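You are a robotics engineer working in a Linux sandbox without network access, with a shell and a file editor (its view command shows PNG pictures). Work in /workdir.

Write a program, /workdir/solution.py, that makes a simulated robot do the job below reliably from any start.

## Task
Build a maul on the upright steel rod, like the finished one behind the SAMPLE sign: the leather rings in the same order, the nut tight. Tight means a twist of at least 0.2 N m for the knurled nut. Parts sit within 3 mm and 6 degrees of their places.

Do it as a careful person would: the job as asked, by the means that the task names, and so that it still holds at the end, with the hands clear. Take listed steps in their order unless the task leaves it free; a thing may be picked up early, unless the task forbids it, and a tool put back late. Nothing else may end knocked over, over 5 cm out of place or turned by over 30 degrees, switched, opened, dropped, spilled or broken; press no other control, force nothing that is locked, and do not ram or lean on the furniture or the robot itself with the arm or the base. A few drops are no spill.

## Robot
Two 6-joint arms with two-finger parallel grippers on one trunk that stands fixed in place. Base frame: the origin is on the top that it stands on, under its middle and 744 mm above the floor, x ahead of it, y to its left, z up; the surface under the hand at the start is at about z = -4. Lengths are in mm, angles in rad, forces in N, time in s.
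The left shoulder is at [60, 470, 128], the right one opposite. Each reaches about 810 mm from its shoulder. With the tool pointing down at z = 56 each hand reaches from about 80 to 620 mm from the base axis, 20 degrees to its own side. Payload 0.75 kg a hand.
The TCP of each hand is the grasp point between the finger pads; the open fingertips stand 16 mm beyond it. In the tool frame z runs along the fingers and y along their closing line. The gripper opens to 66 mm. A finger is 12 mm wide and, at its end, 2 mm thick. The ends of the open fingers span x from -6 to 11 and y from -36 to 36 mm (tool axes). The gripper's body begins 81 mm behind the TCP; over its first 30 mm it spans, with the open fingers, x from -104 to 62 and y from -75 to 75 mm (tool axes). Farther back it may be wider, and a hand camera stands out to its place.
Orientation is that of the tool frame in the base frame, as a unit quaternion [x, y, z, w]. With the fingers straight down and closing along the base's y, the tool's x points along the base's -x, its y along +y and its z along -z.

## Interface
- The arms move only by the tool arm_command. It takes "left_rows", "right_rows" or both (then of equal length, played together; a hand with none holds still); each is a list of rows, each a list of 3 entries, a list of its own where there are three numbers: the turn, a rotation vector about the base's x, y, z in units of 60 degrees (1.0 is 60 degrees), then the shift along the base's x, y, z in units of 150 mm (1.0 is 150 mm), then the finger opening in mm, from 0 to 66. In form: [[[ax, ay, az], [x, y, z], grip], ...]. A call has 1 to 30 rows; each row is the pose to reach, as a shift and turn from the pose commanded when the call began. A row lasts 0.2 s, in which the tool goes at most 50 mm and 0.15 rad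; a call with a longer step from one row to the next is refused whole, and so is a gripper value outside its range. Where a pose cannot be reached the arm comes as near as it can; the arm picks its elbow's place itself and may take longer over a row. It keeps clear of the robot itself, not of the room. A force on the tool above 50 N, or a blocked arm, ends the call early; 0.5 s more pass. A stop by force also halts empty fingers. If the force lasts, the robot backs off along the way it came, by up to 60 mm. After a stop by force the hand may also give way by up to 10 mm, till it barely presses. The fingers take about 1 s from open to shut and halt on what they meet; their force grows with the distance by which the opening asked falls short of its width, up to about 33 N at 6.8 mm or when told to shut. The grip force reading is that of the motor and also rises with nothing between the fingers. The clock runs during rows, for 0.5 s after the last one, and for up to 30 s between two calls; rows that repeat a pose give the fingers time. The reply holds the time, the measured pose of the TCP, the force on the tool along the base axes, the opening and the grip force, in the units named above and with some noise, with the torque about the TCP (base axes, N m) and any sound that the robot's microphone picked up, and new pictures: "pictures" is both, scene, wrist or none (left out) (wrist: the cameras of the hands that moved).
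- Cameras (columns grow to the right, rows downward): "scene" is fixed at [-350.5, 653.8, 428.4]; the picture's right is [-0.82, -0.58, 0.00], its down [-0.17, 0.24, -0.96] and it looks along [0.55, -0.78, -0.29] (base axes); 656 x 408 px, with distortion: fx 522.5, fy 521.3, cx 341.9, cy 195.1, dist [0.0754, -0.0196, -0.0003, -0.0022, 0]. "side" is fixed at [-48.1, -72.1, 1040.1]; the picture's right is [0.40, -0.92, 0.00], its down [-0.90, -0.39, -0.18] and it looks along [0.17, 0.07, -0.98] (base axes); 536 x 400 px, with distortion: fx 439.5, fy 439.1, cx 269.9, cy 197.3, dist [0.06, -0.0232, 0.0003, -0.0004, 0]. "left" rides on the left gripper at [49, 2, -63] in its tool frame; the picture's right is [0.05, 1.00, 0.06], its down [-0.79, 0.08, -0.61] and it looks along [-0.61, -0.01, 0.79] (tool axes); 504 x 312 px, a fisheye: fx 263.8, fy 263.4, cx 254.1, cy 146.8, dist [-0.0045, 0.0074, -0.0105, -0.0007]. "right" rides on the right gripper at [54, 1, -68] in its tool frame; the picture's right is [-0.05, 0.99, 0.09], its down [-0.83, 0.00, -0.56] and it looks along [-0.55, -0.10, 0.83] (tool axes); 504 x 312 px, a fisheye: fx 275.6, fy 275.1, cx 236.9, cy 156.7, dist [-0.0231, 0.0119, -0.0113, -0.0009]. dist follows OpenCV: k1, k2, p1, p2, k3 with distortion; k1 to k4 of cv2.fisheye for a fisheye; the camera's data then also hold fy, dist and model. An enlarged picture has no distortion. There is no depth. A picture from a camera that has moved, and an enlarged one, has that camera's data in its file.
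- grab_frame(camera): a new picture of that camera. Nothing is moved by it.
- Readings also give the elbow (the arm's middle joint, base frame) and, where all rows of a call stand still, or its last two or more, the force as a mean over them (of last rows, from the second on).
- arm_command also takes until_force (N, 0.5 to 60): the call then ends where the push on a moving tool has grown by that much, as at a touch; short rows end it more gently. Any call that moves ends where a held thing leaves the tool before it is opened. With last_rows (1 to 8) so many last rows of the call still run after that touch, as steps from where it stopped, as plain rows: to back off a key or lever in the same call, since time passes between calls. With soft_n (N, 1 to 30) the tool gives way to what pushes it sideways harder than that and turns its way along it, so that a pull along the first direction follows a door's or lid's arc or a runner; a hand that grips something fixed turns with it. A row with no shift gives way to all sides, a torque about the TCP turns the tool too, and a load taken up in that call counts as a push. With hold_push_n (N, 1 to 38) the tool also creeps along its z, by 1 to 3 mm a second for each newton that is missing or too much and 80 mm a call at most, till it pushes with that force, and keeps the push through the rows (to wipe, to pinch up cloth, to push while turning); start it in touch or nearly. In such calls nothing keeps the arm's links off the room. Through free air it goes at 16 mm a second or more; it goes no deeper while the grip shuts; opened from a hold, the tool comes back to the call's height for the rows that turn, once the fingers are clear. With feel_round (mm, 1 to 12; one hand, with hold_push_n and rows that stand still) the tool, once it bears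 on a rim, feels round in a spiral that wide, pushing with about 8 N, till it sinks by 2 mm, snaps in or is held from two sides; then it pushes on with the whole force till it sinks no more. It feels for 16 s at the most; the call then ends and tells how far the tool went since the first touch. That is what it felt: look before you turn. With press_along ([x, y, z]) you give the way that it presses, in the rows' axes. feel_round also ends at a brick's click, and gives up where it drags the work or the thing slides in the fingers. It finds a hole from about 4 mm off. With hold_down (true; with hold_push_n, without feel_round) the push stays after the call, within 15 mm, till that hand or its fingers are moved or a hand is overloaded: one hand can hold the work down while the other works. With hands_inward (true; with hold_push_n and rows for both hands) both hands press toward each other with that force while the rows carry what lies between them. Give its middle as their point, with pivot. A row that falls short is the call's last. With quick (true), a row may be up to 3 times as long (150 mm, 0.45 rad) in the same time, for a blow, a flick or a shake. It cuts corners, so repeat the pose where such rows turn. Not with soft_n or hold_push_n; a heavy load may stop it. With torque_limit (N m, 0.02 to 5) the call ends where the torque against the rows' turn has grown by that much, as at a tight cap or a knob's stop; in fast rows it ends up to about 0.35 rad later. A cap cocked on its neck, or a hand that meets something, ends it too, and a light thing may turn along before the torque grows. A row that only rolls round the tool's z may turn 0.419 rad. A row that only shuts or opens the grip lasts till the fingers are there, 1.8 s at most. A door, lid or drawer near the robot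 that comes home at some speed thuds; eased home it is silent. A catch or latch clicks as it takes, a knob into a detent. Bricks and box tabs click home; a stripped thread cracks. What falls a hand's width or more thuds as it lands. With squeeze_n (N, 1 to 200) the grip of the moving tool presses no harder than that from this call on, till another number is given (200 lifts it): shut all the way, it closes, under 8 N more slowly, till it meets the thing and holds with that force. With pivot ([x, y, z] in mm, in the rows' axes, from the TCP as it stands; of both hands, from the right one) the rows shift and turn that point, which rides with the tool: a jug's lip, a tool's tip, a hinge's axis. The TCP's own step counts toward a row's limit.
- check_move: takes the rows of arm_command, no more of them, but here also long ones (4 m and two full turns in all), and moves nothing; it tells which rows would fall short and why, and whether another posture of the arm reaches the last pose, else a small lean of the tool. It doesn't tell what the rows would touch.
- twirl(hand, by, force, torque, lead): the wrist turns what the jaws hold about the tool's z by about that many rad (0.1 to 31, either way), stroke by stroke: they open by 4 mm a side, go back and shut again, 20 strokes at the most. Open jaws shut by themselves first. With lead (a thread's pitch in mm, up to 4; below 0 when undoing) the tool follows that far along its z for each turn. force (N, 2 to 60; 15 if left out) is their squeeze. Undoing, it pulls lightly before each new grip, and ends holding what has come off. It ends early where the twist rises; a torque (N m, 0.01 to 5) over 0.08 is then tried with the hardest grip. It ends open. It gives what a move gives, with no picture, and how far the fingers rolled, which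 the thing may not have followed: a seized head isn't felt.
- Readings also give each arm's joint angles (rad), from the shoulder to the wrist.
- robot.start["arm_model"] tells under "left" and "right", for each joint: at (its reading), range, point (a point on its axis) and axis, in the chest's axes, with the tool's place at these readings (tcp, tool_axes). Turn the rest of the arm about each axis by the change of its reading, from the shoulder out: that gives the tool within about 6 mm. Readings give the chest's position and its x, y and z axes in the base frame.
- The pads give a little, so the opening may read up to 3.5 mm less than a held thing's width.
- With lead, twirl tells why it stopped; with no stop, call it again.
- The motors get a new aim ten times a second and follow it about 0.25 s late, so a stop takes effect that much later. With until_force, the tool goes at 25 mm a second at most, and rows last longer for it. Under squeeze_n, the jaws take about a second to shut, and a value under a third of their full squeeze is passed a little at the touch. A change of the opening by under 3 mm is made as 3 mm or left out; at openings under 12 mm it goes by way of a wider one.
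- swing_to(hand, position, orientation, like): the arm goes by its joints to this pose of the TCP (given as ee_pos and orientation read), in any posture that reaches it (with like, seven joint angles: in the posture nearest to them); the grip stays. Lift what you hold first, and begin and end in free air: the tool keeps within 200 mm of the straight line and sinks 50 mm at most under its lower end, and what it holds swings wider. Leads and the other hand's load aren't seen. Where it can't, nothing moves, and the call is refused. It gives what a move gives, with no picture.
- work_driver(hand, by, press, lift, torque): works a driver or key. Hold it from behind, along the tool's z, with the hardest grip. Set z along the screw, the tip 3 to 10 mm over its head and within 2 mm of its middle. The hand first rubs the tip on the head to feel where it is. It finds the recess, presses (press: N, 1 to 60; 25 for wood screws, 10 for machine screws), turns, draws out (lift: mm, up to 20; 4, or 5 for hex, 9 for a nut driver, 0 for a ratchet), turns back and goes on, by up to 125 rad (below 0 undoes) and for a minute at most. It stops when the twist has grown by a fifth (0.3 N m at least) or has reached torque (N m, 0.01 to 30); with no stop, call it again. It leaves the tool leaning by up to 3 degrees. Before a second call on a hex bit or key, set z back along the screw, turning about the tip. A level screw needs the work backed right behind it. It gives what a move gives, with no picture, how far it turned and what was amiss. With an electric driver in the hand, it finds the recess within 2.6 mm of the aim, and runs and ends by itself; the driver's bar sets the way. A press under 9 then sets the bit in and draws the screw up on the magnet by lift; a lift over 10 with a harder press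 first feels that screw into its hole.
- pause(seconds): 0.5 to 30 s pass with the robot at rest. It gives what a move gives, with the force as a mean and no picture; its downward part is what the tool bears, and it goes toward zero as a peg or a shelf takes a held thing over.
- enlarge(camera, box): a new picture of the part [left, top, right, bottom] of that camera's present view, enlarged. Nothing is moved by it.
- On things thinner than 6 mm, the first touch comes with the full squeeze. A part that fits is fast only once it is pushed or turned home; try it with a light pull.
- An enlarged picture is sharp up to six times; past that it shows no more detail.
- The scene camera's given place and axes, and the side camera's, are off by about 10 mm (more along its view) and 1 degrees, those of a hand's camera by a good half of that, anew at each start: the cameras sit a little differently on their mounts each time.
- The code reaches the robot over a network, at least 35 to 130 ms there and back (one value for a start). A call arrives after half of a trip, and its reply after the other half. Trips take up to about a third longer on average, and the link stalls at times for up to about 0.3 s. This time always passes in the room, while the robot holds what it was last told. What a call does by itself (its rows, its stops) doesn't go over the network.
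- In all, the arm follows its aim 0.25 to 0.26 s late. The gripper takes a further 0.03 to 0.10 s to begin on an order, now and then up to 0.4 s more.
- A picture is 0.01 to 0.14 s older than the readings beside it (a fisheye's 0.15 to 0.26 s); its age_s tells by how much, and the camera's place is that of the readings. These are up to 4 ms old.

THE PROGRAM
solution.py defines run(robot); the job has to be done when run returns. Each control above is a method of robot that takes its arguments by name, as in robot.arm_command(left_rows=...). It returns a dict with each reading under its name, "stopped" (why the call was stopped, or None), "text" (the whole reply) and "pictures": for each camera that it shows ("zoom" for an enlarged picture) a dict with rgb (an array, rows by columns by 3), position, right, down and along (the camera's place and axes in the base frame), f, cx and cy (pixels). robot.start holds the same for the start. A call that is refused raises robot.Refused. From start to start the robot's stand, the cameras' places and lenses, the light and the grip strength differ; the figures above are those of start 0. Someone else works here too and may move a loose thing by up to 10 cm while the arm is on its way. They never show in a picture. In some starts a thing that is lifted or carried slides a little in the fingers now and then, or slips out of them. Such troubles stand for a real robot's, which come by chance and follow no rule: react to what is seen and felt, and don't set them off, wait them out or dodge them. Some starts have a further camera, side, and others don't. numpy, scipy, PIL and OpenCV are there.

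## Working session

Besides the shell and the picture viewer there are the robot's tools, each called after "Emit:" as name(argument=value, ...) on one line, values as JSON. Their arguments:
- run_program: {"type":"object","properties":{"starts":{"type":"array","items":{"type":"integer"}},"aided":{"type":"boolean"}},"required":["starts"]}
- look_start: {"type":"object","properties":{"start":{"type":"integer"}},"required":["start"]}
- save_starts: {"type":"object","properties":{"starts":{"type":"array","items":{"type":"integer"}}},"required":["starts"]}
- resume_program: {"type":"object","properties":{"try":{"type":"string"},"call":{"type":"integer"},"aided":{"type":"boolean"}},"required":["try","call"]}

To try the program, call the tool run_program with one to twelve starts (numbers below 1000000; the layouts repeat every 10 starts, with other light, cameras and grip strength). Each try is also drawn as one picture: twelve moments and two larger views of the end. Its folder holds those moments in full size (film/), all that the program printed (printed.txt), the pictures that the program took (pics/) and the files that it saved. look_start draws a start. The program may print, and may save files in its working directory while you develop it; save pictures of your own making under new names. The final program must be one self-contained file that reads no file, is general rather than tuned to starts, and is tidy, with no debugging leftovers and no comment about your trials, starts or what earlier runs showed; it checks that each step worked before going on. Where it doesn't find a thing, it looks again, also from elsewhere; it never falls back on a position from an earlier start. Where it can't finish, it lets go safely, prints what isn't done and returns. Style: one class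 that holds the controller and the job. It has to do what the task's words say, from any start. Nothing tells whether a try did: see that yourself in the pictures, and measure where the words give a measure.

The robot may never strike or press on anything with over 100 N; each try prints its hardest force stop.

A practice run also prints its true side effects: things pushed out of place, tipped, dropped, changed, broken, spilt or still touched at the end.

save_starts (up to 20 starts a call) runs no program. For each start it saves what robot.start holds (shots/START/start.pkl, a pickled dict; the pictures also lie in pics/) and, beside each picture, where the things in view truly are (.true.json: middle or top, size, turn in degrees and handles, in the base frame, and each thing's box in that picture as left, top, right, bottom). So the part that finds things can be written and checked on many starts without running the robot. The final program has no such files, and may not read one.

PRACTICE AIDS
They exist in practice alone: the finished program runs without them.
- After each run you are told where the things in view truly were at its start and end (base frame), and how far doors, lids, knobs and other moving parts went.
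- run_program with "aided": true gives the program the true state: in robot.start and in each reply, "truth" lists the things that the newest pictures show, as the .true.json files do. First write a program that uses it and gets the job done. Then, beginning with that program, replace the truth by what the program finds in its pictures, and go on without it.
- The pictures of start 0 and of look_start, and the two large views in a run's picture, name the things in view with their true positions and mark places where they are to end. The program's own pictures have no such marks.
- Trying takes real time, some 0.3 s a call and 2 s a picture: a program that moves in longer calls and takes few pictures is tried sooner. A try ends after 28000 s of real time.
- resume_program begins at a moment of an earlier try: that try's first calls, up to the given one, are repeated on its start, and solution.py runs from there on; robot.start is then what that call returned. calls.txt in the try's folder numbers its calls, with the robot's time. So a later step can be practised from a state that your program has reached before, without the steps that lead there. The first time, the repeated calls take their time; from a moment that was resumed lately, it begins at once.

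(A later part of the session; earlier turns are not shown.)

```bash
cd /workdir && sed -n 420,860p dev/maul.py
```

```text
    sideways = unit(np.cross(feet - view.frame[:3, 3], UP))[:, None]
    flanks = np.hstack([sign * radii[:, None] * sideways + heights[:, None] * UP for sign in (1, -1)])
    local = into(view.frame, feet[:, None] + scale * flanks)
    pixels, normals = across(view.lens, local, UP @ view.frame[:3, :3])
    field = cv2.GaussianBlur(edge_directions(view.image, 2.0), (0, 0), 1.2)
    return ((sample(field, pixels) * doubled(normals)).sum(-1) * in_sight(view, local)).sum(1)


def round_spots(view, level):
    """Places on a level plane where the picture shows something round, the clearest first."""
    cell = 1.25
    grid = np.dstack(np.meshgrid(np.arange(-80, 560, cell), np.arange(-500, 500, cell)))
    ground = np.dstack([grid, np.full(grid.shape[:2], level)])
    local = into(view.frame, ground)
    coarse = local[::4, ::4]
    steep = (view.frame[2, 3] - level) > 0.55 * np.linalg.norm(coarse, axis=2)
    free = cv2.resize((in_sight(view, coarse) & steep).astype(np.float32), grid.shape[1::-1])
    field = edge_directions(sample(view.image, lens_project(view.lens, local)), 2.0) * free[..., None]
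    offsets = np.dstack(np.meshgrid(*[np.arange(-32, 33) * cell] * 2))
    distance, radial = np.linalg.norm(offsets, axis=2), doubled(unit(offsets))

    def circle(radius):
        band = np.exp(-0.5 * ((distance - radius) / 1.2) ** 2)
        return sum(cv2.filter2D(field[..., k], -1, (band * radial[..., k] / band.sum()).astype(np.float32))
                   for k in (0, 1))

    rims = np.max([circle(radius) for radius in np.arange(11.0, 37, 1.6)], 0)
    score = cv2.GaussianBlur(rims + 0.4 * np.maximum(circle(6.0), 0), (0, 0), 1) * (free > 0.9)
    spots = []
    while len(spots) < 22 and score.max() > 0.3:
        row, column = np.unravel_index(score.argmax(), score.shape)
        spots.append(ground[row, column])
        cv2.circle(score, (int(column), int(row)), int(20 / cell), 0, -1)
    return spots


def on_level(eye, point, level):
    """Where the line of sight through a point meets a level plane."""
    return eye + (point - eye) * (level - eye[2]) / (point[2] - eye[2])


def height_over(eye, point, foot):
    """The height at which the line of sight through a point passes the vertical over a foot point."""
    return eye[2] + (point[2] - eye[2]) * np.hypot(*(foot - eye)[:2]) / np.hypot(*(point - eye)[:2])


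# ---------------------------------------------------------------- the controller and the job

class MaulBuilder:
    def __init__(self, robot):
        self.robot = robot
        self.arms = [self.describe_arm(name) for name in SIDE]
        self.scale = 1.0
        self.board = 4.0
        self.things = []
        self.vacated = []
        self.sightings = []
        self.overviews = []
        self.stand = self.tip = self.sample = None
        self.ring_tones = []
        self.built = 0
        self.attempt = 0
        self.last_place = np.array(SURVEY_CENTRES[0])
        self.setbacks = (RuntimeError, robot.Refused)
        self.take_readings(robot.start)
        for arm in self.arms:
            arm.command = command_for(arm.model, arm.q)

    # ------------------------------------------------------------ arms

    def describe_arm(self, name):
        start = self.robot.start
        data, lens = start["arm_model"][name], start["pictures"][name]
        chest = pose(np.transpose(start["chest axes"]), start["chest position"])
        model = Record(at=np.array(data["at"])[JOINTS], limits=np.array(data["range"])[JOINTS].T,
                       axes=unit(np.array(data["axis"])[JOINTS]) @ chest[:3, :3].T,
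                       points=out_of(chest, np.array(data["point"])[JOINTS]),
                       tool=chest @ pose(Rotation.from_matrix(np.transpose(data["tool_axes"])).as_matrix(), data["tcp"]))
        tool = pose(Rotation.from_quat(start[name + "_orientation"]).as_matrix(), start[name + "_ee_pos"])
        axes = Rotation.from_matrix(np.transpose([lens["right"], lens["down"], lens["along"]])).as_matrix()
        return Record(name=name, side=SIDE[name], model=model, lens=lens, errors=np.zeros(len(ERROR_SPREAD)),
                      mount=np.linalg.inv(tool) @ pose(axes, lens["position"]), lag=np.zeros(6), grip=OPEN, hold=None)

    def take_readings(self, reply):
        """Keep each arm's joint angles, sharpened by the reading of its pose, its opening and its force."""
        for arm in self.arms:
            if arm.name + "_ee_pos" not in reply:
                continue
            q = np.array(reply[arm.name + "_joint angles"])[JOINTS]
            read = pose(Rotation.from_quat(reply[arm.name + "_orientation"]).as_matrix(), reply[arm.name + "_ee_pos"])
            links = chain(arm.model, q)
            trust = np.repeat([1 / 0.0012, 1 / 0.15], 3)
            rows = np.vstack([jacobian(*links) * trust[:, None], np.eye(6) / 0.0007])
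            arm.q = q + np.linalg.lstsq(rows, np.r_[difference(read, links[0]) * trust, np.zeros(6)], rcond=None)[0]
            arm.wrist = arm.q[5] * np.sign(links[1][5] @ read[:3, 2])
            arm.opening = reply[arm.name + "_opening"]
            arm.force = np.array(reply.get(arm.name + "_mean force", reply[arm.name + "_ft_force"]))
            arm.twist = -read[:3, 2] @ reply[arm.name + "_ft_torque"]
        return reply

    @staticmethod
    def true_tool(arm, q=None, errors=None):
        """The tool's true pose at motor angles q: the joints sit off their readings and sag under gravity."""
        q, errors = arm.q if q is None else q, arm.errors if errors is None else errors
        sag = errors[6:12] * gravity_torque(*chain(arm.model, q))
        return twist(errors[18:]) @ chain(arm.model, q + errors[:6] + sag)[0]

    def joints_for(self, arm, goal, q=None):
        """Motor angles that put the true tool at the goal, or None."""
        q = arm.q if q is None else q
        for _ in range(30):
            miss = difference(goal, self.true_tool(arm, q))
            if np.abs(miss * [300, 300, 300, 1, 1, 1]).max() < 0.03:
                q = np.r_[q[:5], (q[5] + np.pi) % (2 * np.pi) - np.pi]
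                low, high = arm.model.limits + [[0.03, 0.03, 0.37, 0.03, 0.03, 0.03], [-0.03] * 6]
                stuck = (arm.q < low) | (arm.q > high)
                return q if ((q > low) & (q < high) | stuck & (np.abs(q - arm.q) < 0.1)).all() else None
            step = np.linalg.lstsq(jacobian(*chain(arm.model, q)), miss, rcond=None)[0]
            q = q + step / max(1, np.abs(step).max() / 0.5)
        return None

    def send(self, arm, commands, **options):
        """Command a pose for each row. Tells why the call was stopped, if it was."""
        steps = [difference(command, arm.command) for command in commands]
        rows = [[(step[:3] / np.radians(60)).tolist(), (step[3:] / 150).tolist(), float(arm.grip)] for step in steps]
        reply = self.take_readings(self.robot.arm_command(**{arm.name + "_rows": rows}, **options))
        arm.command = commands[-1]
        if reply["stopped"]:
            arm.command, arm.lag = command_for(arm.model, arm.q), np.zeros(6)
        return reply["stopped"]

    def play(self, arm, course, pressing=False, **options):
        """Send the arm along a course of joint angles, each with its lag. In free air, learn from where it ends."""
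        arm.lag = course[-1][1]
        if stop := self.send(arm, command_for(arm.model, *np.swapaxes(course, 0, 1)), **options):
            raise RuntimeError(f"the {arm.name} hand was stopped: {stop}")
        if not pressing:
            turn, shift = np.split(difference(command_for(arm.model, arm.q, arm.lag), arm.command), 2)
            arm.command = pose(Rotation.from_rotvec(0.3 * turn).as_matrix() @ arm.command[:3, :3],
                               arm.command[:3, 3] + 0.65 * shift)

    def relax(self, arm):
        """Stay where the arm is, but stop pushing against friction or the work."""
        self.play(arm, [(arm.q, np.zeros(6))] * 2, pressing=True)

    def roll(self, arm, angle, pace=0.4, lead=0.0, **options):
        """Turn the hand about its own axis, advancing by the lead for each turn. Tells why it was stopped."""
        angles = np.linspace(0, angle, int(abs(angle) / pace) + 2)[1:]
        screws = [twist([0, 0, turned, 0, 0, lead * turned / (2 * np.pi)]) for turned in (*angles, angle)]
        return self.send(arm, arm.command @ screws, **options)

    def move(self, arm, *goals, step=35.0, **options):
        """Take the true tool along straight lines through the goals, by so many mm a row."""
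        turned, course = arm.q, [np.array([arm.q, arm.lag])]
        for goal in goals:
            first, lag = course[-1]
            last, start = self.joints_for(arm, goal, first), self.true_tool(arm, first)
            if last is None:
                raise RuntimeError(f"the {arm.name} hand cannot reach {goal[:3, 3].round()}")
            way = difference(goal, start)
            count = int(max(np.linalg.norm(way[3:]) / step, np.linalg.norm(way[:3]) / 0.12, np.abs(last - first).max() / 0.12)) + 1
            for share in np.arange(1, count + 1) / count:
                blend = first + share * (last - first)
                q = self.joints_for(arm, pose(self.true_tool(arm, blend)[:3, :3], start[:3, 3] + share * way[3:]), blend)
                q = blend if q is None else q
                turning = np.abs(q - turned) > 0.001
                lag = np.where(turning, np.sign(q - turned) * friction_lag(arm.model, q), lag)
                turned = np.where(turning, q, turned)
                row = difference(*chain(arm.model, np.array([q + lag, course[-1].sum(0)]))[0])
                pieces = int(max(np.linalg.norm(row[:3]) / 0.14, np.linalg.norm(row[3:]) / 46)) + 1
                course.extend(np.linspace(course[-1], [q, lag], pieces + 1)[1:])
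        course.append(course[-1])
        for part in np.array_split(course, len(course) // 25 + 1):
            self.play(arm, part, **options)

    def settle(self, arm, goal, tolerance):
        """Close in on a nearby goal till the tool is within the tolerance."""
        for count in range(6):
            miss = difference(goal, self.true_tool(arm))
            if np.hypot(*miss[3:5]) < tolerance and abs(miss[5]) < 1.2 * tolerance:
                return
            if count > 1 and np.linalg.norm(miss[3:]) > 4.5:
                raise RuntimeError(f"something is in the {arm.name} hand's way")
            self.move(arm, goal, step=12)

    def set_grip(self, arm, opening, **options):
        arm.grip = opening
        self.send(arm, [arm.command] * 3, **options)

    def safe_height(self, hold):
        """The height of the TCP at which the hand and its load pass over the rod and the sample."""
        return self.level("tip") + 22 + (TIP if hold is None else max(TIP, hold.hang))

    def travel(self, arm, goal):
        """Go to a goal over the top of everything."""
        here, height = self.true_tool(arm), self.safe_height(arm.hold)
        self.move(arm, *(raised(end, height) for end in (here, goal) if end[2, 3] < height - 3), goal)

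    def park(self, arm):
        self.travel(arm, pose(downward(-85 * arm.side, 8), [190, 370 * arm.side, 310]))

    @staticmethod
    def bearing(arm, point):
        return np.degrees(np.arctan2(*(point[:2] - arm.model.points[0, :2])[::-1]))

    # ------------------------------------------------------------ looking

    def camera(self, arm, q=None):
        return self.true_tool(arm, q) @ arm.mount @ twist(arm.errors[12:18])

    def view_of(self, arm, lens):
        return Record(lens=lens, whole=arm.lens, image=lens["rgb"].astype(np.float32), q=arm.q,
                      frame=self.camera(arm), fingers=finger_hulls(arm.mount, arm.opening), fields={})

    def look(self, arm):
        return self.view_of(arm, self.robot.grab_frame(camera=arm.name)["pictures"][arm.name])

    def look_closely(self, arm, point, radius):
        """An enlarged view of a ball round a point."""
        height, width = arm.lens["rgb"].shape[:2]
        local = into(self.camera(arm), point)
        half = np.clip(arm.lens["f"] * radius / np.linalg.norm(local), 36, 130)
        middle = np.clip(lens_project(arm.lens, local), half, [width - half, height - half])
        box = [int(value) for value in (*(middle - half), *(middle + half))]
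        return self.view_of(arm, self.robot.enlarge(camera=arm.name, box=box)["pictures"]["zoom"])

    def viewpoint(self, arm, target, height, heading, pitch=0.0, roll=0.0, slant=22.0):
        """The tool pose at a height from which the camera sees the target clear of the fingers."""
        axes = downward(heading, pitch, roll)
        sight = axes @ [-np.sin(np.radians(slant)), 0, np.cos(np.radians(slant))]
        offset = axes @ arm.mount[:3, 3]
        return pose(axes, target + sight * (height + offset[2] - target[2]) / sight[2] - offset)

    # ------------------------------------------------------------ the map of the board

    def level(self, kind):
        return self.board + self.scale * TOP_HEIGHT[kind]

    def top_of(self, thing):
        return np.r_[thing.xy, self.level(thing.kind)]

    def note(self, arm, thing, found):
        self.sightings.append(Record(arm=arm, q=arm.q, thing=thing, ray=found.ray, size=found.size))

    def calibrate(self):
        """Solve for the arms' errors, the board's height, the things' scale and places from all sightings."""
        things = list({id(s.thing): s.thing for s in self.sightings}.values())
        number = {id(thing): k for k, thing in enumerate(things)}
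        heights, groups = np.array([TOP_HEIGHT[thing.kind] for thing in things]), []
        for k, arm in enumerate(self.arms):
            own = [(s.q, number[id(s.thing)], s.ray, s.size) for s in self.sightings if s.arm is arm]
            if own:
                q, which, rays, sizes = map(np.array, zip(*own))
                groups.append((k, *np.unique(q, axis=0, return_inverse=True), which, rays, sizes))

        def unpack(x):
            errors, (board, scale), places = np.split(x, [2 * len(ERROR_SPREAD), 2 * len(ERROR_SPREAD) + 2])
            return errors.reshape(2, -1) * ERROR_SPREAD, board, scale, places.reshape(-1, 2)

        def misfit(x):
            errors, board, scale, places = unpack(x)
            tops, parts = np.c_[places, board + scale * heights], []
            for k, q, shot, which, rays, sizes in groups:
                arm = self.arms[k]
                cameras = (self.true_tool(arm, q, errors[k]) @ arm.mount @ twist(errors[k, 12:18]))[shot.ravel()]
                local = np.einsum("ni,nij->nj", tops[which] - cameras[:, :3, 3], cameras[:, :3, :3])
                distance = np.linalg.norm(local, axis=1)
                miss = np.c_[np.cross(unit(local), unit(rays)) / (0.0006 + 0.15 / distance[:, None]),
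                             np.log(distance / scale / np.linalg.norm(rays, axis=1)) / (0.003 + 0.3 / sizes)]
                square = (miss ** 2).sum(1, keepdims=True) / 9 + 1e-9
                parts.append((miss * np.sqrt(np.log1p(square) / square) ** softness).ravel())
            return np.concatenate([(errors / ERROR_SPREAD).ravel(), [(board - 4) / 8, (scale - 1) / 0.06], *parts])

        x = np.concatenate([*(arm.errors / ERROR_SPREAD for arm in self.arms), [self.board, self.scale],
                            *(thing.xy for thing in things)])
        for softness in (0.6, 1.0):
            x = least_squares(misfit, x, x_scale="jac", max_nfev=12, ftol=1e-3).x
        errors, self.board, self.scale, places = unpack(x)
        for arm, own in zip(self.arms, errors):
            arm.errors = own
        for thing, xy in zip(things, places):
            thing.xy = xy

    def identify(self, arm, spot, doubt):
        """What may stand at a round spot, by its outline; doubt is the share by which sizes may be off."""
        view, options = self.look_closely(arm, spot, 65), []
        eye = view.frame[:3, 3]
        for kind in dict.fromkeys(["stand", *MAUL]):
            body, top = SHAPES[kind], on_level(eye, spot, self.level(kind))
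            found = locate(view, body, self.scale, top, 9, np.arange(1.04 - doubt, 0.97 + doubt, 0.04), doubt / 3)
            found.kind, found.xy = kind, on_level(eye, found.top, self.level(kind))[:2]
            found.tone = face_tone(view, body, self.scale, found.place)
            found.off_size = np.log(np.linalg.norm(found.top - eye) / np.linalg.norm(top - eye))
            if found.seen > 0.7 and abs(found.off_size) < doubt + 0.02 and found.merit > CLEAR:
                options.append(found)
        return options

    def recognise(self, arm, view, doubt):
        """The things that stand upright in a view. All their sizes have to be off by about the same share."""
        spots, finds, blanks = [], [], 0
        for spot in round_spots(view, self.level("ring")):
            if options := self.identify(arm, spot, doubt):
                spots.append(options)
            elif (blanks := blanks + 1) > 6:
                break
        common = np.median([0, *(max(options, key=merit).off_size for options in spots)])
        for options in spots:
            for found in options:
                found.merit -= 1.5 * abs(found.off_size - common)
            found = max(options, key=merit)
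            if found.merit > CLEAR and all(np.linalg.norm(found.xy - other.xy) > 20 for other in finds):
                finds.append(found)
        return finds

    def scan(self, arm, doubt=0.04):
        """Enter in the map what the hand's camera sees below it."""
        view = self.look(arm)
        finds = self.recognise(arm, view, doubt)
        pairs = [(found, thing) for found in finds for thing in self.things if found.kind == thing.kind]
        gaps = np.reshape([thing.xy - found.xy for found, thing in pairs], (-1, 2))
        votes = np.array([0.3 + 1 / (1 + (unlike(found.tone, thing.tones) / 0.07) ** 2) for found, thing in pairs])
        shift = max([np.zeros(2), *gaps[np.hypot(*gaps.T) < 3000 * doubt ** 2]],
                    key=lambda trial: votes @ np.exp(-(np.hypot(*(gaps - trial).T) / 14) ** 2))
        for found in finds:
            known = [thing for (same, thing), gap in zip(pairs, gaps) if same is found and np.hypot(*gap - shift) < 22]
            found.thing = known[0] if known else Record(kind=found.kind, tones=[])
            found.thing.xy = found.xy + shift
            found.thing.tones.append(found.tone)
            self.things = [found.thing] + [other for other in self.things if other is not found.thing]
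        return view, finds

    def drop_doubles(self):
        """Where two things are mapped at one place, keep the one seen last."""
        kept = []
        for thing in self.things:
            if all(np.linalg.norm(thing.xy - other.xy) > 22 for other in kept):
                kept.append(thing)
        self.things = kept

    def overview(self, arm, middle, heading, pitch, roll):
        """Go to look down on a place, leaning no more than the arm needs. Tells whether it can be reached."""
        for lean in range(0, 41, 8):
            goal = self.viewpoint(arm, np.r_[middle, self.board], 295, heading * arm.side, pitch - lean, roll * arm.side, 26)
            if self.joints_for(arm, goal) is not None and np.hypot(*goal[:2, 3]) > 110:
                self.take_turn(arm)
                self.travel(arm, goal)
                return True
        return False

    def survey(self, arm):
        """Map the board on an arm's side, and calibrate the arm on the things that lie there."""
        mapped, self.things = self.things, [self.stand] if self.stand else []
        centre = np.multiply(SURVEY_CENTRES[self.attempt], [1, arm.side])
        try:
            for attitude in OVERVIEWS:
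                nearest = sorted((thing.xy for thing in self.things), key=lambda xy: -arm.side * xy[1])[:5]
                if not self.overview(arm, np.mean([centre, centre, *nearest], 0), *attitude):
                    continue
                view, finds = self.scan(arm, 0.16)
                self.overviews.append((arm, view))
                for found in finds:
                    self.note(arm, found.thing, found)
                if finds:
                    self.calibrate()
                    self.drop_doubles()
        finally:
            self.things = mapped + [thing for thing in self.things if len(thing.tones) > 1]
        self.stand = max((t for t in self.things if t.kind == "stand"), key=lambda t: len(t.tones), default=None)
        self.drop_doubles()
        if self.stand is None:
            raise RuntimeError("the rod's stand was not found")

    def fit_mount(self, arm):
        """Find how the camera sits on the hand, from the fingers in two pictures with different backgrounds."""
        if self.attempt:
            self.roll(arm, 0.4 * arm.side)
        mount, fit = camera_mount(arm.lens, (self.look(arm).image + arm.lens["rgb"]) / 2, arm.mount, OPEN)
        if fit < 0.4:
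            raise RuntimeError(f"the {arm.name} camera does not show the fingers")
        arm.mount = mount

    def sight(self, arm, kind, top, slack, **options):
        """Measure a thing near an expected top; None if it isn't there."""
        body = SHAPES[kind]
        view = self.look_closely(arm, top - self.scale * min(body.height / 2, 15) * UP,
                                 self.scale * np.hypot(body.radius, body.height / 2) + slack + 3)
        found = locate(view, body, self.scale, top, slack, **options)
        return found if found.support > 0.55 and found.seen > 0.4 else None

    def find_tip(self, arm):
        """Look at the rod's tip from several sides, in the postures in which the arm will work there."""
        self.tip = self.tip or Record(kind="tip", xy=self.stand.xy)
        count = 0
        for above, turn, lean in TIP_VIEWS:
            top = self.top_of(self.tip)
            heading = self.bearing(arm, top) + turn + RETRY_TURNS[self.attempt]
            goal = self.viewpoint(arm, top, top[2] + above, heading, -lean, slant=18)
            if self.joints_for(arm, goal) is not None and (count or above > 40):
                self.move(arm, goal)
                found = self.sight(arm, "tip", top, 6 if count else 16, sizes=MANY_SIZES)
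                if found:
                    count += 1
                    self.note(arm, self.tip, found)
                    self.calibrate()
        if count < 2:
            raise RuntimeError("the rod's tip was not found")

    def read_sample(self):
        """Find the finished maul, read its rings from the side and pair each with the loose ring most like it."""
        feet = np.r_[self.stand.xy, self.board] + np.mgrid[-120:320:4, -320:320:4, :1].reshape(3, -1).T
        feet = feet[np.min([np.linalg.norm(feet[:, :2] - thing.xy, axis=1) for thing in self.things], 0) > 35]
        edges = 0
        for arm, view in self.overviews:
            view.frame = self.camera(arm, view.q)
            edges = edges + stack_edges(view, feet, self.scale)
        arm = self.arms[self.attempt % 2]
        self.take_turn(arm)
        for _ in range(3):
            foot, readings = feet[edges.argmax()], []
            edges[np.linalg.norm(feet - foot, axis=1) < 40] = 0
            top = foot + self.scale * SEATS[-1] * UP
            for turn in (0, -25, 25):
                handle = top - 70 * UP
                goal = self.viewpoint(arm, handle, self.safe_height(None) + 5, self.bearing(arm, top) + turn, -30)
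                if self.joints_for(arm, goal) is None:
                    continue
                self.travel(arm, goal)
                if found := self.sight(arm, "nut", top, 14):
                    top, view = found.top, self.look_closely(arm, handle, 70)
                    readings.append([side_tone(view, SHAPES[kind], self.scale, top - self.scale * (SEATS[-1] - seat) * UP)
                                     for kind, seat in zip(MAUL, SEATS) if kind == "ring"])
            if readings:
                break
        else:
            raise RuntimeError("the sample was not found")
        self.sample = top[:2]
        rings = self.search("ring", MAUL.count("ring"))
        misfits = [[unlike(side, ring.tones) ** 2 for ring in rings] for side in np.median(readings, 0)]
        self.ring_tones = [np.median(rings[k].tones, 0) for k in linear_sum_assignment(misfits)[1]]

    def find_fallen(self, arm, view, kind, middle):
```

```bash
cd /workdir && sed -n 860,1300p dev/maul.py; cat dev/dbg.py; cat solution.py
```

```text
    def find_fallen(self, arm, view, kind, middle):
        """The pose of a part that lies on its side or upside down near a place; None if there is none."""
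        body, eye, trials, options = SHAPES[kind], view.frame[:3, 3], [], []
        radius, height = self.scale * body.radius, self.scale * body.height
        attitudes = [(heading, 90) for heading in range(0, 180, 15)] + [(0, 180)] * (kind in ONE_WAY_UP)
        for step, (heading, tilt) in product(np.mgrid[-120:121:60, -120:121:60].reshape(2, -1).T, attitudes):
            axes, centre = tipped(heading, tilt), np.r_[middle + step, self.board + (radius, height / 2)[tilt > 90]]
            if in_sight(view, into(view.frame, centre), 12):
                top, score = match_outline(view, body, self.scale, pose(axes, centre + axes[:, 2] * height / 2), 32, [1])
                centre = on_level(eye, out_of(view.frame, top) - axes[:, 2] * height / 2, centre[2])
                if all(np.linalg.norm(centre[:2] - thing.xy) > 20 for thing in self.things):
                    trials.append(Record(merit=score, centre=centre, heading=heading, tilt=tilt))
        for trial in sorted(trials, key=merit)[-5:]:
            view = self.look_closely(arm, trial.centre, 65)
            for axes in (tipped(trial.heading, trial.tilt), tipped(trial.heading, trial.tilt + 180)):
                found = locate(view, body, self.scale, trial.centre + axes[:, 2] * height / 2, 6, lean=0.1, axes=axes)
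                found.fallen, found.centre = axes[2, 2] < 0.5, found.top - found.axis * height / 2
                found.merit -= abs(found.axis[2] - axes[2, 2])
                if found.seen > 0.7 and abs(found.centre[2] - trial.centre[2]) < 16 and found.merit > CLEAR:
                    options.append(found)
        best = max(options, key=merit, default=None)
        return best if best and best.fallen else None

    def search(self, kind, count=1):
        """Look round the last place of work, then all over the board, till so many parts that fit are mapped."""
        for middle in (self.last_place, *(self.stand.xy + step for step in SEARCH_STEPS)):
            arm = self.arms[int(middle[1] < 0)]
            for attitude in OVERVIEWS[:3]:
                if len(self.fitting(kind)) < count and self.overview(arm, middle, *attitude):
                    view = self.scan(arm)[0]
                    self.drop_doubles()
                    if len(self.fitting(kind)) < count and (fallen := self.find_fallen(arm, view, kind, middle)):
                        middle = self.turn_up(kind, fallen)
        if len(self.fitting(kind)) < count:
            raise RuntimeError(f"a {kind} was not found")
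        return self.fitting(kind)

    def take_turn(self, arm):
        """Clear the board for one arm."""
        for other in self.arms:
            if other is not arm and other.side * self.true_tool(other)[1, 3] < 350:
                self.park(other)

    def fitting(self, kind):
        """The mapped parts of a kind; of the rings, once the sample is read, those of the colour that comes next."""
        things = [thing for thing in self.things if thing.kind == kind]
        if kind != "ring" or not self.ring_tones:
            return things
        gaps = [[unlike(wanted, thing.tones) for wanted in self.ring_tones] for thing in things]
        wanted = self.built - MAUL.index("ring")
        return [thing for thing, gap in zip(things, gaps) if gap[wanted] < min(gap) + 0.2 * max(gap)]

    # ------------------------------------------------------------ planning

    def hold_for(self, kind, lean):
        """How a part sits in the fingers of a hand that leans by so many degrees; an upright hand is to turn it."""
        body, axes = SHAPES[kind], downward(0, -lean).T
        height = self.scale * body.height
        depth = min(height - 2 - 5 * np.sin(np.radians(lean)), 18) if lean else height - 5
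        contact = np.array([PAD if lean else 0.5, 0, TIP if lean < 40 else TIP - 4])
        width = 2 * self.scale * np.interp(-depth / self.scale, *body.profile.T[::-1])
        return Record(kind=kind, part=pose(axes, contact + depth * axes[:, 2]), height=height, depth=depth, width=width,
                      opening=min(OPEN, width + 12), hang=TIP + height - depth)

    @staticmethod
    def tool_for(hold, top, heading):
        """The tool pose at which the held part stands upright with its top at a point."""
        return pose(tipped(heading), top) @ np.linalg.inv(hold.part)

    def clearance(self, arm, tool, q, opening, near):
        """The least distance from the hand and forearm to anything but what stands at the place of work."""
        posts = [[*thing.xy, self.scale * SHAPES[thing.kind].radius, self.level(thing.kind)] for thing in self.things]
        for xy, count in ((self.tip.xy, self.built), (self.sample, len(MAUL))):
            posts += [[*xy, self.scale * SHAPES[kind].radius, self.board + self.scale * seat]
                      for kind, seat in zip(MAUL[:count], SEATS)]
        posts += [[*self.tip.xy, 12, self.level("tip")], [*self.sample, 68, self.board + 26], *OWN_BODY]
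        posts = np.array([post for post in posts if np.linalg.norm(post[:2] - near[:2]) > 15])
        elbow, wrist = chain(arm.model, q)[2][[2, 4]]
        forearm = np.linspace(wrist, elbow, 20)[:, None] + block((-25, 25), (-25, 25), (-30, -30))
        bulk = np.vstack([out_of(tool, HAND_POINTS), forearm.reshape(-1, 3)])
        points = np.vstack([bulk, out_of(tool, finger_points(opening))])
        aside = np.linalg.norm(points[:, None, :2] - posts[:, :2], axis=2) - posts[:, 2]
        return min(np.maximum(aside, points[:, 2:] - posts[:, 3]).min(), bulk[:, 2].min() - self.board)

    def stance(self, arm, hold, centre, tilt=0, heading=None):
        """The best heading for working on a tilted or upright part with its middle at a point; None if none will do."""
        options = []
        handy = self.bearing(arm, centre) + (180 if tilt else 0) if heading is None else heading
        for turn in range(-75, 76, 15) if heading is None else [0]:
            axes = tipped(handy + turn, tilt)
            place = pose(axes, centre + axes[:, 2] * hold.height / 2)
            tool = place @ np.linalg.inv(hold.part)
            q = self.joints_for(arm, tool)
            if q is None or self.joints_for(arm, raised(tool, self.safe_height(hold) + 3), q) is None:
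                continue
            room = self.clearance(arm, tool, q, hold.opening, centre)
            if room > 1 and abs(q[4]) > 0.25:
                options.append(Record(heading=handy + turn, place=place, merit=min(room, 14) - 0.07 * abs(turn)))
        return max(options, key=merit, default=None)

    def lowest_top(self, hold):
        """How low the held part's top can go on the rod: to its seat, or till the hand nears the rod's tip."""
        points = into(hold.part, HAND_POINTS)
        headroom = points[np.hypot(*points[:, :2].T) < 15, 2].min(initial=200)
        return max(self.board + self.scale * RESTS[self.built] + 1.5, self.level("tip") + 6 - headroom)

    def plan(self, things):
        """Which of the things to take to the rod: the best arm, hold and stances."""
        options = []
        for arm, thing in product(self.arms, things):
            for lean in (30, 20, 36):
                hold = self.hold_for(thing.kind, lean)
                start = self.stance(arm, hold, self.top_of(thing) - hold.height / 2 * UP)
                finish = start and self.stance(arm, hold, np.r_[self.tip.xy, self.lowest_top(hold) - hold.height / 2])
                if finish:
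                    hold.arm, hold.thing, hold.source, hold.heading = arm, thing, start.place, finish.heading
                    hold.merit = min(start.merit, finish.merit) + 0.02 * arm.side * thing.xy[1]
                    options.append(hold)
                    if start.merit > 6:
                        break
        hold = max(options, key=merit, default=None)
        gone = [hold.thing] if hold else things
        self.things = [thing for thing in self.things if all(thing is not other for other in gone)]
        if hold is None:
            raise RuntimeError(f"no hand can get at the {things[0].kind}")
        return hold

    def plan_turn(self, kind, fallen):
        """How to stand a part up from its side, or else to lay it on its side so that this can be done next."""
        on_side, heading = fallen.axis[2] > -0.5, np.degrees(np.arctan2(*fallen.axis[1::-1]))
        spots = [xy for xy in self.vacated if all(np.linalg.norm(xy - thing.xy) > 48 for thing in self.things)]
        options = []
        for arm, lean in product(self.arms, (42, 50, 58, 66, 74, 90, 110)):
            hold = self.hold_for(kind, lean)
            start = self.stance(arm, hold, fallen.centre, *((90, heading) if on_side else ()))
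            tilt, rest = (0, hold.height / 2) if on_side and lean < 80 else (90, self.scale * SHAPES[kind].radius)
            flip = np.eye(4) if on_side else pose(tipped(0, 180), -hold.height * UP)
            for xy, cost in [(fallen.centre[:2], 6), *((xy, 0) for xy in spots[-2:])] if start else ():
                if finish := self.stance(arm, hold, np.r_[xy, self.board + rest + 1], tilt):
                    options.append(Record(**vars(hold) | dict(
                        arm=arm, part=hold.part @ flip, source=start.place @ flip, target=finish.place @ flip,
                        merit=min(start.merit, finish.merit) - cost - 10 * (lean > 80))))
        if not options:
            raise RuntimeError(f"no hand can get at the fallen {kind}")
        return max(options, key=merit)

    # ------------------------------------------------------------ handling

    def pick(self, hold):
        """Take a part off the board, following it with the camera down to the last millimetres."""
        arm, grasp, (axes, top) = hold.arm, np.linalg.inv(hold.part), (hold.source[:3, :3], hold.source[:3, 3])
        self.take_turn(arm)
        arm.grip = OPEN
        self.travel(arm, shifted(hold.source @ grasp, (hold.depth + 14) * UP) @ pose(np.eye(3), [12, 0, -25]))
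        for slack, above in ((16, hold.depth + 6), (6, 0), (5, None)):
            found = self.sight(arm, hold.kind, top, slack, sizes=MANY_SIZES, lean=0.1, axes=axes)
            if found is None or abs(found.top[2] - hold.source[2, 3]) > 14:
                raise RuntimeError(f"the {hold.kind} is no longer where it was")
            moved, top = np.linalg.norm(found.top - top), found.top
            if above is not None:
                arm.grip = hold.opening
                self.settle(arm, pose(axes, top + above * UP) @ grasp, 2 if above else 1.2)
        if moved > 3:
            raise RuntimeError(f"the {hold.kind} has moved")
        hold.source = pose(axes, top)
        hold.part = np.linalg.inv(self.true_tool(arm)) @ hold.source
        hold.part[1, 3] = 0
        self.take_hold(arm, hold)
        self.move(arm, shifted(self.true_tool(arm), 25 * UP), step=10)
        self.measure_hold(arm)

    def take_hold(self, arm, hold):
        arm.hold = hold
        self.set_grip(arm, 0, squeeze_n=LEATHER_SQUEEZE if hold.kind == "ring" else 200)
        if not self.holds(arm):
            raise RuntimeError(f"the fingers missed the {hold.kind}")

    @staticmethod
    def holds(arm):
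        return arm.hold is not None and -6 < arm.opening - arm.hold.width < 3

    def let_go(self, arm):
        self.relax(arm)
        self.set_grip(arm, arm.hold.opening)
        arm.hold = None

    def set_down(self, arm, place):
        """Lower the held part to a pose on the board."""
        goal = place @ np.linalg.inv(arm.hold.part)
        self.travel(arm, shifted(goal, 20 * UP))
        self.move(arm, shifted(goal, UP), step=5, pressing=True)

    def turn_up(self, kind, fallen):
        """Give a fallen part a quarter turn toward upright. Tells where it was put."""
        hold = self.plan_turn(kind, fallen)
        self.pick(hold)
        self.set_down(hold.arm, hold.target)
        self.let_go(hold.arm)
        return hold.target[:2, 3]

    def measure_hold(self, arm):
        """See how the part sits in the fingers now."""
        hold, tool = arm.hold, self.true_tool(arm)
        expected = tool @ hold.part
        for slack, lean in ((6, 0.05), (12, 0.3), (6, 0.1)) if self.holds(arm) else ():
            if found := self.sight(arm, hold.kind, expected[:3, 3], slack, lean=lean, axes=expected[:3, :3]):
                turned, expected = np.linalg.norm(found.axis - expected[:3, 2]), found.place
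                if turned < 0.06:
                    hold.part = np.linalg.inv(tool) @ found.place
                    return
        raise RuntimeError(f"the {hold.kind} has slipped")

    def foot(self, arm):
        """Where the middle of the held part's underside is."""
        return out_of(self.true_tool(arm) @ arm.hold.part, [0, 0, -arm.hold.height])

    def guide(self, arm, foot, **options):
        """Move the held part, upright, till its underside is at a point."""
        self.move(arm, self.tool_for(arm.hold, foot + arm.hold.height * UP, arm.hold.heading), **options)

    def aim(self, arm):
        """Bring the held part just over the rod's tip, and tell where that is."""
        hold, tip = arm.hold, self.top_of(self.tip)
        eye = into(hold.part, arm.mount[:3, 3]) + hold.height * UP
        hidden = 7 - eye[0] + (eye[0] + self.scale * SHAPES[hold.kind].radius) * (1 + 22 / eye[2])
        aside = tipped(hold.heading)[:, 0] * max(0, hidden) * (hold.kind != "head")
        self.travel(arm, self.tool_for(hold, tip + aside + (24 + hold.height) * UP, hold.heading))
        self.measure_hold(arm)
        if hold.kind != "head":
            found = self.sight(arm, "tip", tip, 5)
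            if found is None:
                raise RuntimeError("the rod's tip is out of sight")
            tip = found.top
        for gap in (12, 7, 4, 3.5, 3, 2.5, 2):
            self.guide(arm, tip + gap * UP, step=5)
            if gap < 5 and np.linalg.norm((self.foot(arm) - tip)[:2]) < 0.6:
                break
        return tip

    def thread(self, arm):
        """Thread the held part onto the rod and take it down as far as the hand can go."""
        hold = arm.hold
        push, entered = (7, 1.2) if hold.kind == "nut" else (8, 5)
        for _ in range(4):
            tip = self.aim(arm)
            self.guide(arm, tip - push * UP, step=1.5, pressing=True)
            if self.foot(arm)[2] < tip[2] - entered:
                break
        else:
            self.guide(arm, tip + 20 * UP, step=10)
            raise RuntimeError(f"the {hold.kind} does not go onto the rod")
        first, last = tip[2] - push, self.lowest_top(hold) - hold.height
        for height in np.linspace(first, last, int(np.ceil((first - last) / 25)) + 1)[1:]:
            self.guide(arm, np.r_[tip[:2], height], step=5)

    def on_rod(self, arm):
        """Whether the hand has brought its part to the rod's tip or farther."""
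        offset = self.foot(arm) - self.top_of(self.tip)
        return np.hypot(*offset[:2]) < 8 and offset[2] < 14

    def check_seat(self, hold):
        """See that a part that was let go on the rod sits in its place."""
        arm, top = hold.arm, np.r_[self.tip.xy, self.board + self.scale * RESTS[self.built]]
        release = self.tool_for(hold, np.r_[self.tip.xy, self.lowest_top(hold)], hold.heading)
        for back in (0, 30, 70):
            goal = release @ pose(np.eye(3), [0, 0, -back])
            if np.linalg.norm(difference(goal, self.true_tool(arm))[3:]) > 8:
                self.move(arm, goal, step=12)
            found = self.sight(arm, hold.kind, top, 5)
            if found and abs(height_over(self.camera(arm)[:3, 3], found.top, top) - top[2]) < 4:
                return
        raise RuntimeError(f"the {hold.kind} does not sit in its place")

    def grip_nut(self, arm, hold, top, wrist):
        """Turn the open hand to a wrist angle, centre it on the nut by sight and grip. Gives the nut's top."""
        self.relax(arm)
        self.roll(arm, wrist - arm.wrist)
        found = self.sight(arm, "nut", top, 7, sizes=MANY_SIZES)
        if found is None:
            raise RuntimeError("the nut is out of sight")
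        heading = np.degrees(np.arctan2(*-self.true_tool(arm)[1::-1, 0]))
        self.settle(arm, self.tool_for(hold, found.top, heading), 1.1)
        self.take_hold(arm, hold)
        return found.top

    def wrench(self, arm):
        """Turn the gripped nut on in small steps; gives the highest twist that it withstood."""
        twists = []
        while len(twists) < 9 and max(twists, default=0) < 0.45:
            self.roll(arm, 0.09, pace=0.05)
            twists.append(arm.twist)
        return max(twists)

    # ------------------------------------------------------------ the job

    def add_part(self):
        """Take the next part to the rod and leave it in its place."""
        hold = self.plan(self.search(MAUL[self.built]))
        self.vacated.append(hold.thing.xy)
        try:
            self.pick(hold)
            self.thread(hold.arm)
        except RuntimeError:
            self.last_place = self.true_tool(hold.arm)[:2, 3]
            if hold.arm.hold is None or not self.on_rod(hold.arm):
                raise
        self.let_go(hold.arm)
        self.check_seat(hold)
        self.built += 1

    def tighten(self):
        """Run the nut down stroke by stroke, till it has withstood the twist of a tight nut in two grips."""
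        hold, top = self.hold_for("nut", 0), np.r_[self.tip.xy, self.board + self.scale * (SEATS[-1] + RESTS[-1]) / 2]
        arm = min(self.arms, key=lambda arm: np.linalg.norm(top - arm.model.points[0]))
        self.take_turn(arm)
        arm.grip = hold.opening = 2 * self.scale * SHAPES["pommel"].radius + 14
        self.travel(arm, self.tool_for(hold, top + 22 * UP, self.bearing(arm, top)))
        seated, withstood = False, 0
        for _ in range(14):
            top = self.grip_nut(arm, hold, top, -0.5 if seated else -ROLL_RANGE)
            gap = top[2] - self.board - self.scale * SEATS[-1]
            if seated:
                twist_met = self.wrench(arm)
                seated, withstood = twist_met > 0.15, withstood + (twist_met > TIGHT)
            else:
                self.move(arm, shifted(self.true_tool(arm), -0.7 * UP), pressing=True)
                stop = self.roll(arm, ROLL_RANGE - arm.wrist, lead=PITCH, torque_limit=0.12)
                seated = bool(stop) or arm.twist > 0.15
            self.let_go(arm)
            if withstood > 1 and gap < 3:
                return
        raise RuntimeError("the nut does not come tight on the pommel")

    def free_hands(self):
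        """Put a held part back where it was taken, and open the fingers."""
        for arm in (arm for arm in self.arms if arm.hold):
            try:
                if self.holds(arm) and not self.on_rod(arm):
                    self.set_down(arm, arm.hold.source)
            except self.setbacks as setback:
                print(f"Setback: {setback}.")
            self.let_go(arm)

    def clear_away(self):
        for arm in self.arms[::-1]:
            self.take_turn(arm)

    def persist(self, step):
        """Do a step, again after a setback; tells whether it worked in the end."""
        for self.attempt in range(TRIES):
            try:
                step()
                return True
            except self.setbacks as setback:
                print(f"Setback: {setback}.")
                self.free_hands()
        return False

    def build(self):
        looking = [partial(step, arm) for arm in self.arms for step in (self.fit_mount, self.survey, self.find_tip)]
        steps = [self.clear_away, *looking, self.read_sample, *[self.add_part] * len(MAUL), self.tighten]
        done = all(self.persist(step) for step in steps)
        self.persist(self.clear_away)
        if done:
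            print("The maul is built and its nut is tight.")
        else:
            print(f"Not done: {len(MAUL) - self.built} parts are missing on the rod, and the nut is not known to be tight.")


def run(robot):
    MaulBuilder(robot).build()
"""logging subclass"""
import sys; sys.path.insert(0,'/workdir/dev')
import maul
from maul import *
from rec import *
import traceback,os
cv2.setNumThreads(1);T0=time.time()
def draw(v,body,scale,place,crop=1.5):
    fr=np.linalg.inv(v.frame)@place;P,_=outline(body,into(fr,np.zeros(3))/scale);L=out_of(fr,P*scale);px=lens_project(v.lens,L);ok=in_sight(v,L)
    q=px[ok] if ok.sum()>10 else px
    c=(q.max(0)+q.min(0))/2;h=(q.max(0)-q.min(0)).max()/2*crop;k=150/h
    im=cv2.warpAffine(np.clip(v.image[...,::-1],0,255).astype(np.uint8),np.array([[k,0,150-k*c[0]],[0,k,150-k*c[1]]]),(300,300))
    for u in (px[ok]-c)*k+150: cv2.circle(im,tuple((u*8).round().astype(int)),6,(255,0,255),-1,cv2.LINE_AA,3)
    return im
_loc=maul.locate;LAST=[None]
def loc(view,body,scale,*a,**k):
    f=_loc(view,body,scale,*a,**k);LAST[0]=(view,body,scale,f);return f
maul.locate=loc
_st=maul.side_tone;ST={}
def st(view,body,scale,top):
    im=ST.setdefault(id(view),(len(ST),view,np.clip(view.image[...,::-1],0,255).astype(np.uint8).copy()))
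    f=unit((view.frame[:3,3]-top)*[1,1,0])
    for d in (.3,.75): cv2.circle(im[2],tuple(lens_project(view.lens,into(view.frame,top+scale*body.radius*f-d*scale*body.height*UP)).round().astype(int)),2,(255,0,255),-1)
    cv2.imwrite('ov/sample%d.png'%im[0],im[2]);return _st(view,body,scale,top)
maul.side_tone=st
class Dbg(MaulBuilder):
    def __init__(s,robot): super().__init__(robot if isinstance(robot,Replay) else Rec(robot));os.makedirs('ov',exist_ok=True)
    def L(s,*a):
        if s.G: log('     guide',*s.G);s.G.clear()
        log('[%d %.0f]'%(s.robot.n,s.robot.t),*a)
    def take_readings(s,r):
        if r.get('stopped'): s.L('STOPPED',r['stopped'])
        ex=[l for l in r['text'].split('\n') if l and not l.startswith(('time','left_','right_','chest','left joints allow','right joints allow'))]
        if ex and s.robot.n:s.L('TEXT',' | '.join(ex)[:400])
        return super().take_readings(r)
    def scan(s,arm,*a,**k):
        r=super().scan(arm,*a,**k);s.L('scan',arm.name,' '.join('%s%.2f'%(f.kind[0],f.merit) for f in r[1]),'things',len(s.things));return r
    def find_fallen(s,arm,view,kind,middle):
        L=[];o=maul.locate;t=time.time()
        def l(v,b,sc,*a,**k):
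            f=o(v,b,sc,*a,**k);L.append((v,b,sc,f));return f
        maul.locate=l
        try: r=super().find_fallen(arm,view,kind,middle)
        finally: maul.locate=o
        L.sort(key=lambda x:-x[3].merit)
        s.L('fallen',kind,'FOUND' if r else 'none','%.1fs'%(time.time()-t),*['| %.2f %.2f/%.2f/%.2f %s %s'%(f.merit,f.score,f.support,f.seen,f.centre.round(),f.axis) for v,b,sc,f in L[:1]],' '.join('%.2f%s'%(x[3].merit,'+-'[int(x[3].axis@L[0][3].axis<0)]) for x in L))
        if L: cv2.imwrite('ov/%04d_fallen.png'%s.robot.n,draw(*L[0][:3],L[0][3].place))
        return r
    def plan_turn(s,*a):
        h=super().plan_turn(*a);s.L('plan_turn',h.arm.name,'lean %.0f merit %.1f'%(np.degrees(np.arccos(-h.part[2,2])),h.merit),'to',h.target[:3,3],h.target[:3,2]);return h
    def report(s):
        s.L('board %.1f scale %.4f'%(s.board,s.scale),'tip',s.tip.xy,' '.join('%s(%.0f,%.0f)x%d'%(t.kind,*t.xy,len(t.tones)) for t in s.things))
        for a in s.arms:
            e=[(np.linalg.norm(np.cross(unit(x.ray),into(s.camera(a,x.q),s.top_of(x.thing)))),x.thing.kind=='tip',np.linalg.norm(x.ray)*s.scale-np.linalg.norm(into(s.camera(a,x.q),s.top_of(x.thing)))) for x in s.sightings if x.arm is a];e=np.array(e)
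            s.L(a.name,'err',np.degrees(a.errors[:6]),'lat med/max',np.median(e[:,0]).round(2),e[:,0].max().round(2),'tip lat',e[e[:,1]>0,0],'range',e[e[:,1]>0,2])
    def read_sample(s):
        s.report();super().read_sample();s.L('sample',s.sample,*s.ring_tones)
    def sight(s,arm,kind,top,slack,**k):
        r=super().sight(arm,kind,top,slack,**k);v,b,sc,f=LAST[0];who=traceback.extract_stack()[-2].name
        s.L(' sight',who,kind,'OK' if r else 'NONE','d',f.top-top,'sup %.2f seen %.2f score %.2f tilt %.1f'%(f.support,f.seen,f.score,np.degrees(np.arccos(min(1,f.axis[2])))))
        pickle.dump(dict(n=s.robot.n,who=who,kind=kind,frame=v.frame,fingers=v.fingers,arm=arm.name,top=top,found=f.place,scale=sc,level=s.level(kind),k=k,slack=slack),open('sights.pkl','ab'))
        im=draw(v,b,sc,f.place);cv2.imwrite('ov/%04d_%s_%s.png'%(s.robot.n,who,kind),im);return r
    def plan(s,*a,**k):
        t=time.time();h=super().plan(*a,**k);s.L('plan',s.built,h.kind,h.thing.xy,h and (h.arm.name,round(np.degrees(np.arctan2(*h.source[1::-1,0]))),round(h.heading),'lean %.0f merit %.1f'%(np.degrees(np.arccos(-h.part[2,2])),h.merit)),'%.1fs'%(time.time()-t));return h
    def settle(s,arm,goal,tol):
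        n=s.robot.n;super().settle(arm,goal,tol);s.L(' settle',s.robot.n-n,difference(s.true_tool(arm),goal)[3:],'F',arm.force)
    def measure_hold(s,arm,*a):
        p=arm.hold.part;r=super().measure_hold(arm,*a);d=difference(arm.hold.part,p);s.L(' hold',arm.hold.part[:3,3],'change deg',np.degrees(d[:3]),'mm',d[3:],'open',arm.opening,'w %.1f'%arm.hold.width);return r
    def guide(s,arm,foot,*a,**k):
        try: return super().guide(arm,foot,*a,**k)
        finally:
            e=s.foot(arm)-foot;s.G.append('%.0f:(%.1f %.1f %.1f|%.0f)'%(foot[2]-s.level('tip'),*e,arm.force[2]))
    G=[]
    def roll(s,a,angle,*x,**k):
        p=s.true_tool(a)[:3,3];q=a.q.copy();r=super().roll(a,angle,*x,**k)
        if abs(angle)<.1: s.G.append('T%.2f'%a.twist)
        else: s.L(' roll %.2f got %.2f'%(angle,a.q[5]-q[5]),'d',s.true_tool(a)[:3,3]-p,'F',a.force,'T %.2f'%a.twist,a.opening)
        return r
    def grip_nut(s,*a):
        t=super().grip_nut(*a);s.L(' nut gap %.2f'%(t[2]-s.board-s.scale*SEATS[-1]),s.robot.last[a[0].name+'_grip_force']);return t
    def persist(s,step):
        nm=getattr(step,'func',step).__name__
        def f():
            s.L('STEP',nm,s.built,'attempt',s.attempt,'real %.0f'%(time.time()-T0))
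            r,sb=s.robot,s.setbacks;s.robot=s.setbacks=None;ov=s.overviews
            if nm not in('read_sample',): s.overviews=[]
            pickle.dump(s,open('state_%d.pkl'%r.n,'wb'));s.robot,s.setbacks,s.overviews=r,sb,ov
            try: step()
            except Exception as e: s.L('SETBACK',repr(e),[x.name for x in traceback.extract_tb(e.__traceback__)]);raise
        return super().persist(f)
    def truth(s,near=40):
        r=s.robot.grab_frame(camera='scene')
        for t in r.get('truth',[]):
            if 'centre' in t and np.hypot(*(t['centre'][:2]-s.tip.xy))<near:s.L('  TRUE',t['name'],t['centre'],t.get('foot_top_z'),t.get('tilt'))
def restore(robot,f):
    b=pickle.load(open(f,'rb'));b.robot=Rec(robot);b.setbacks=(RuntimeError,robot.Refused);os.makedirs('ov',exist_ok=True);b.take_readings(robot.start);b.vacated=getattr(b,'vacated',[]);return b
import sys; sys.path.insert(0,'/workdir/dev')
from dbg import *
def run(robot):
    b=restore(robot,'/workdir/runs/022_start106/state_279.pkl')
    b.vacated=[np.array([161.65,-284.74])]
    b.persist(b.add_part);b.truth(400)
```

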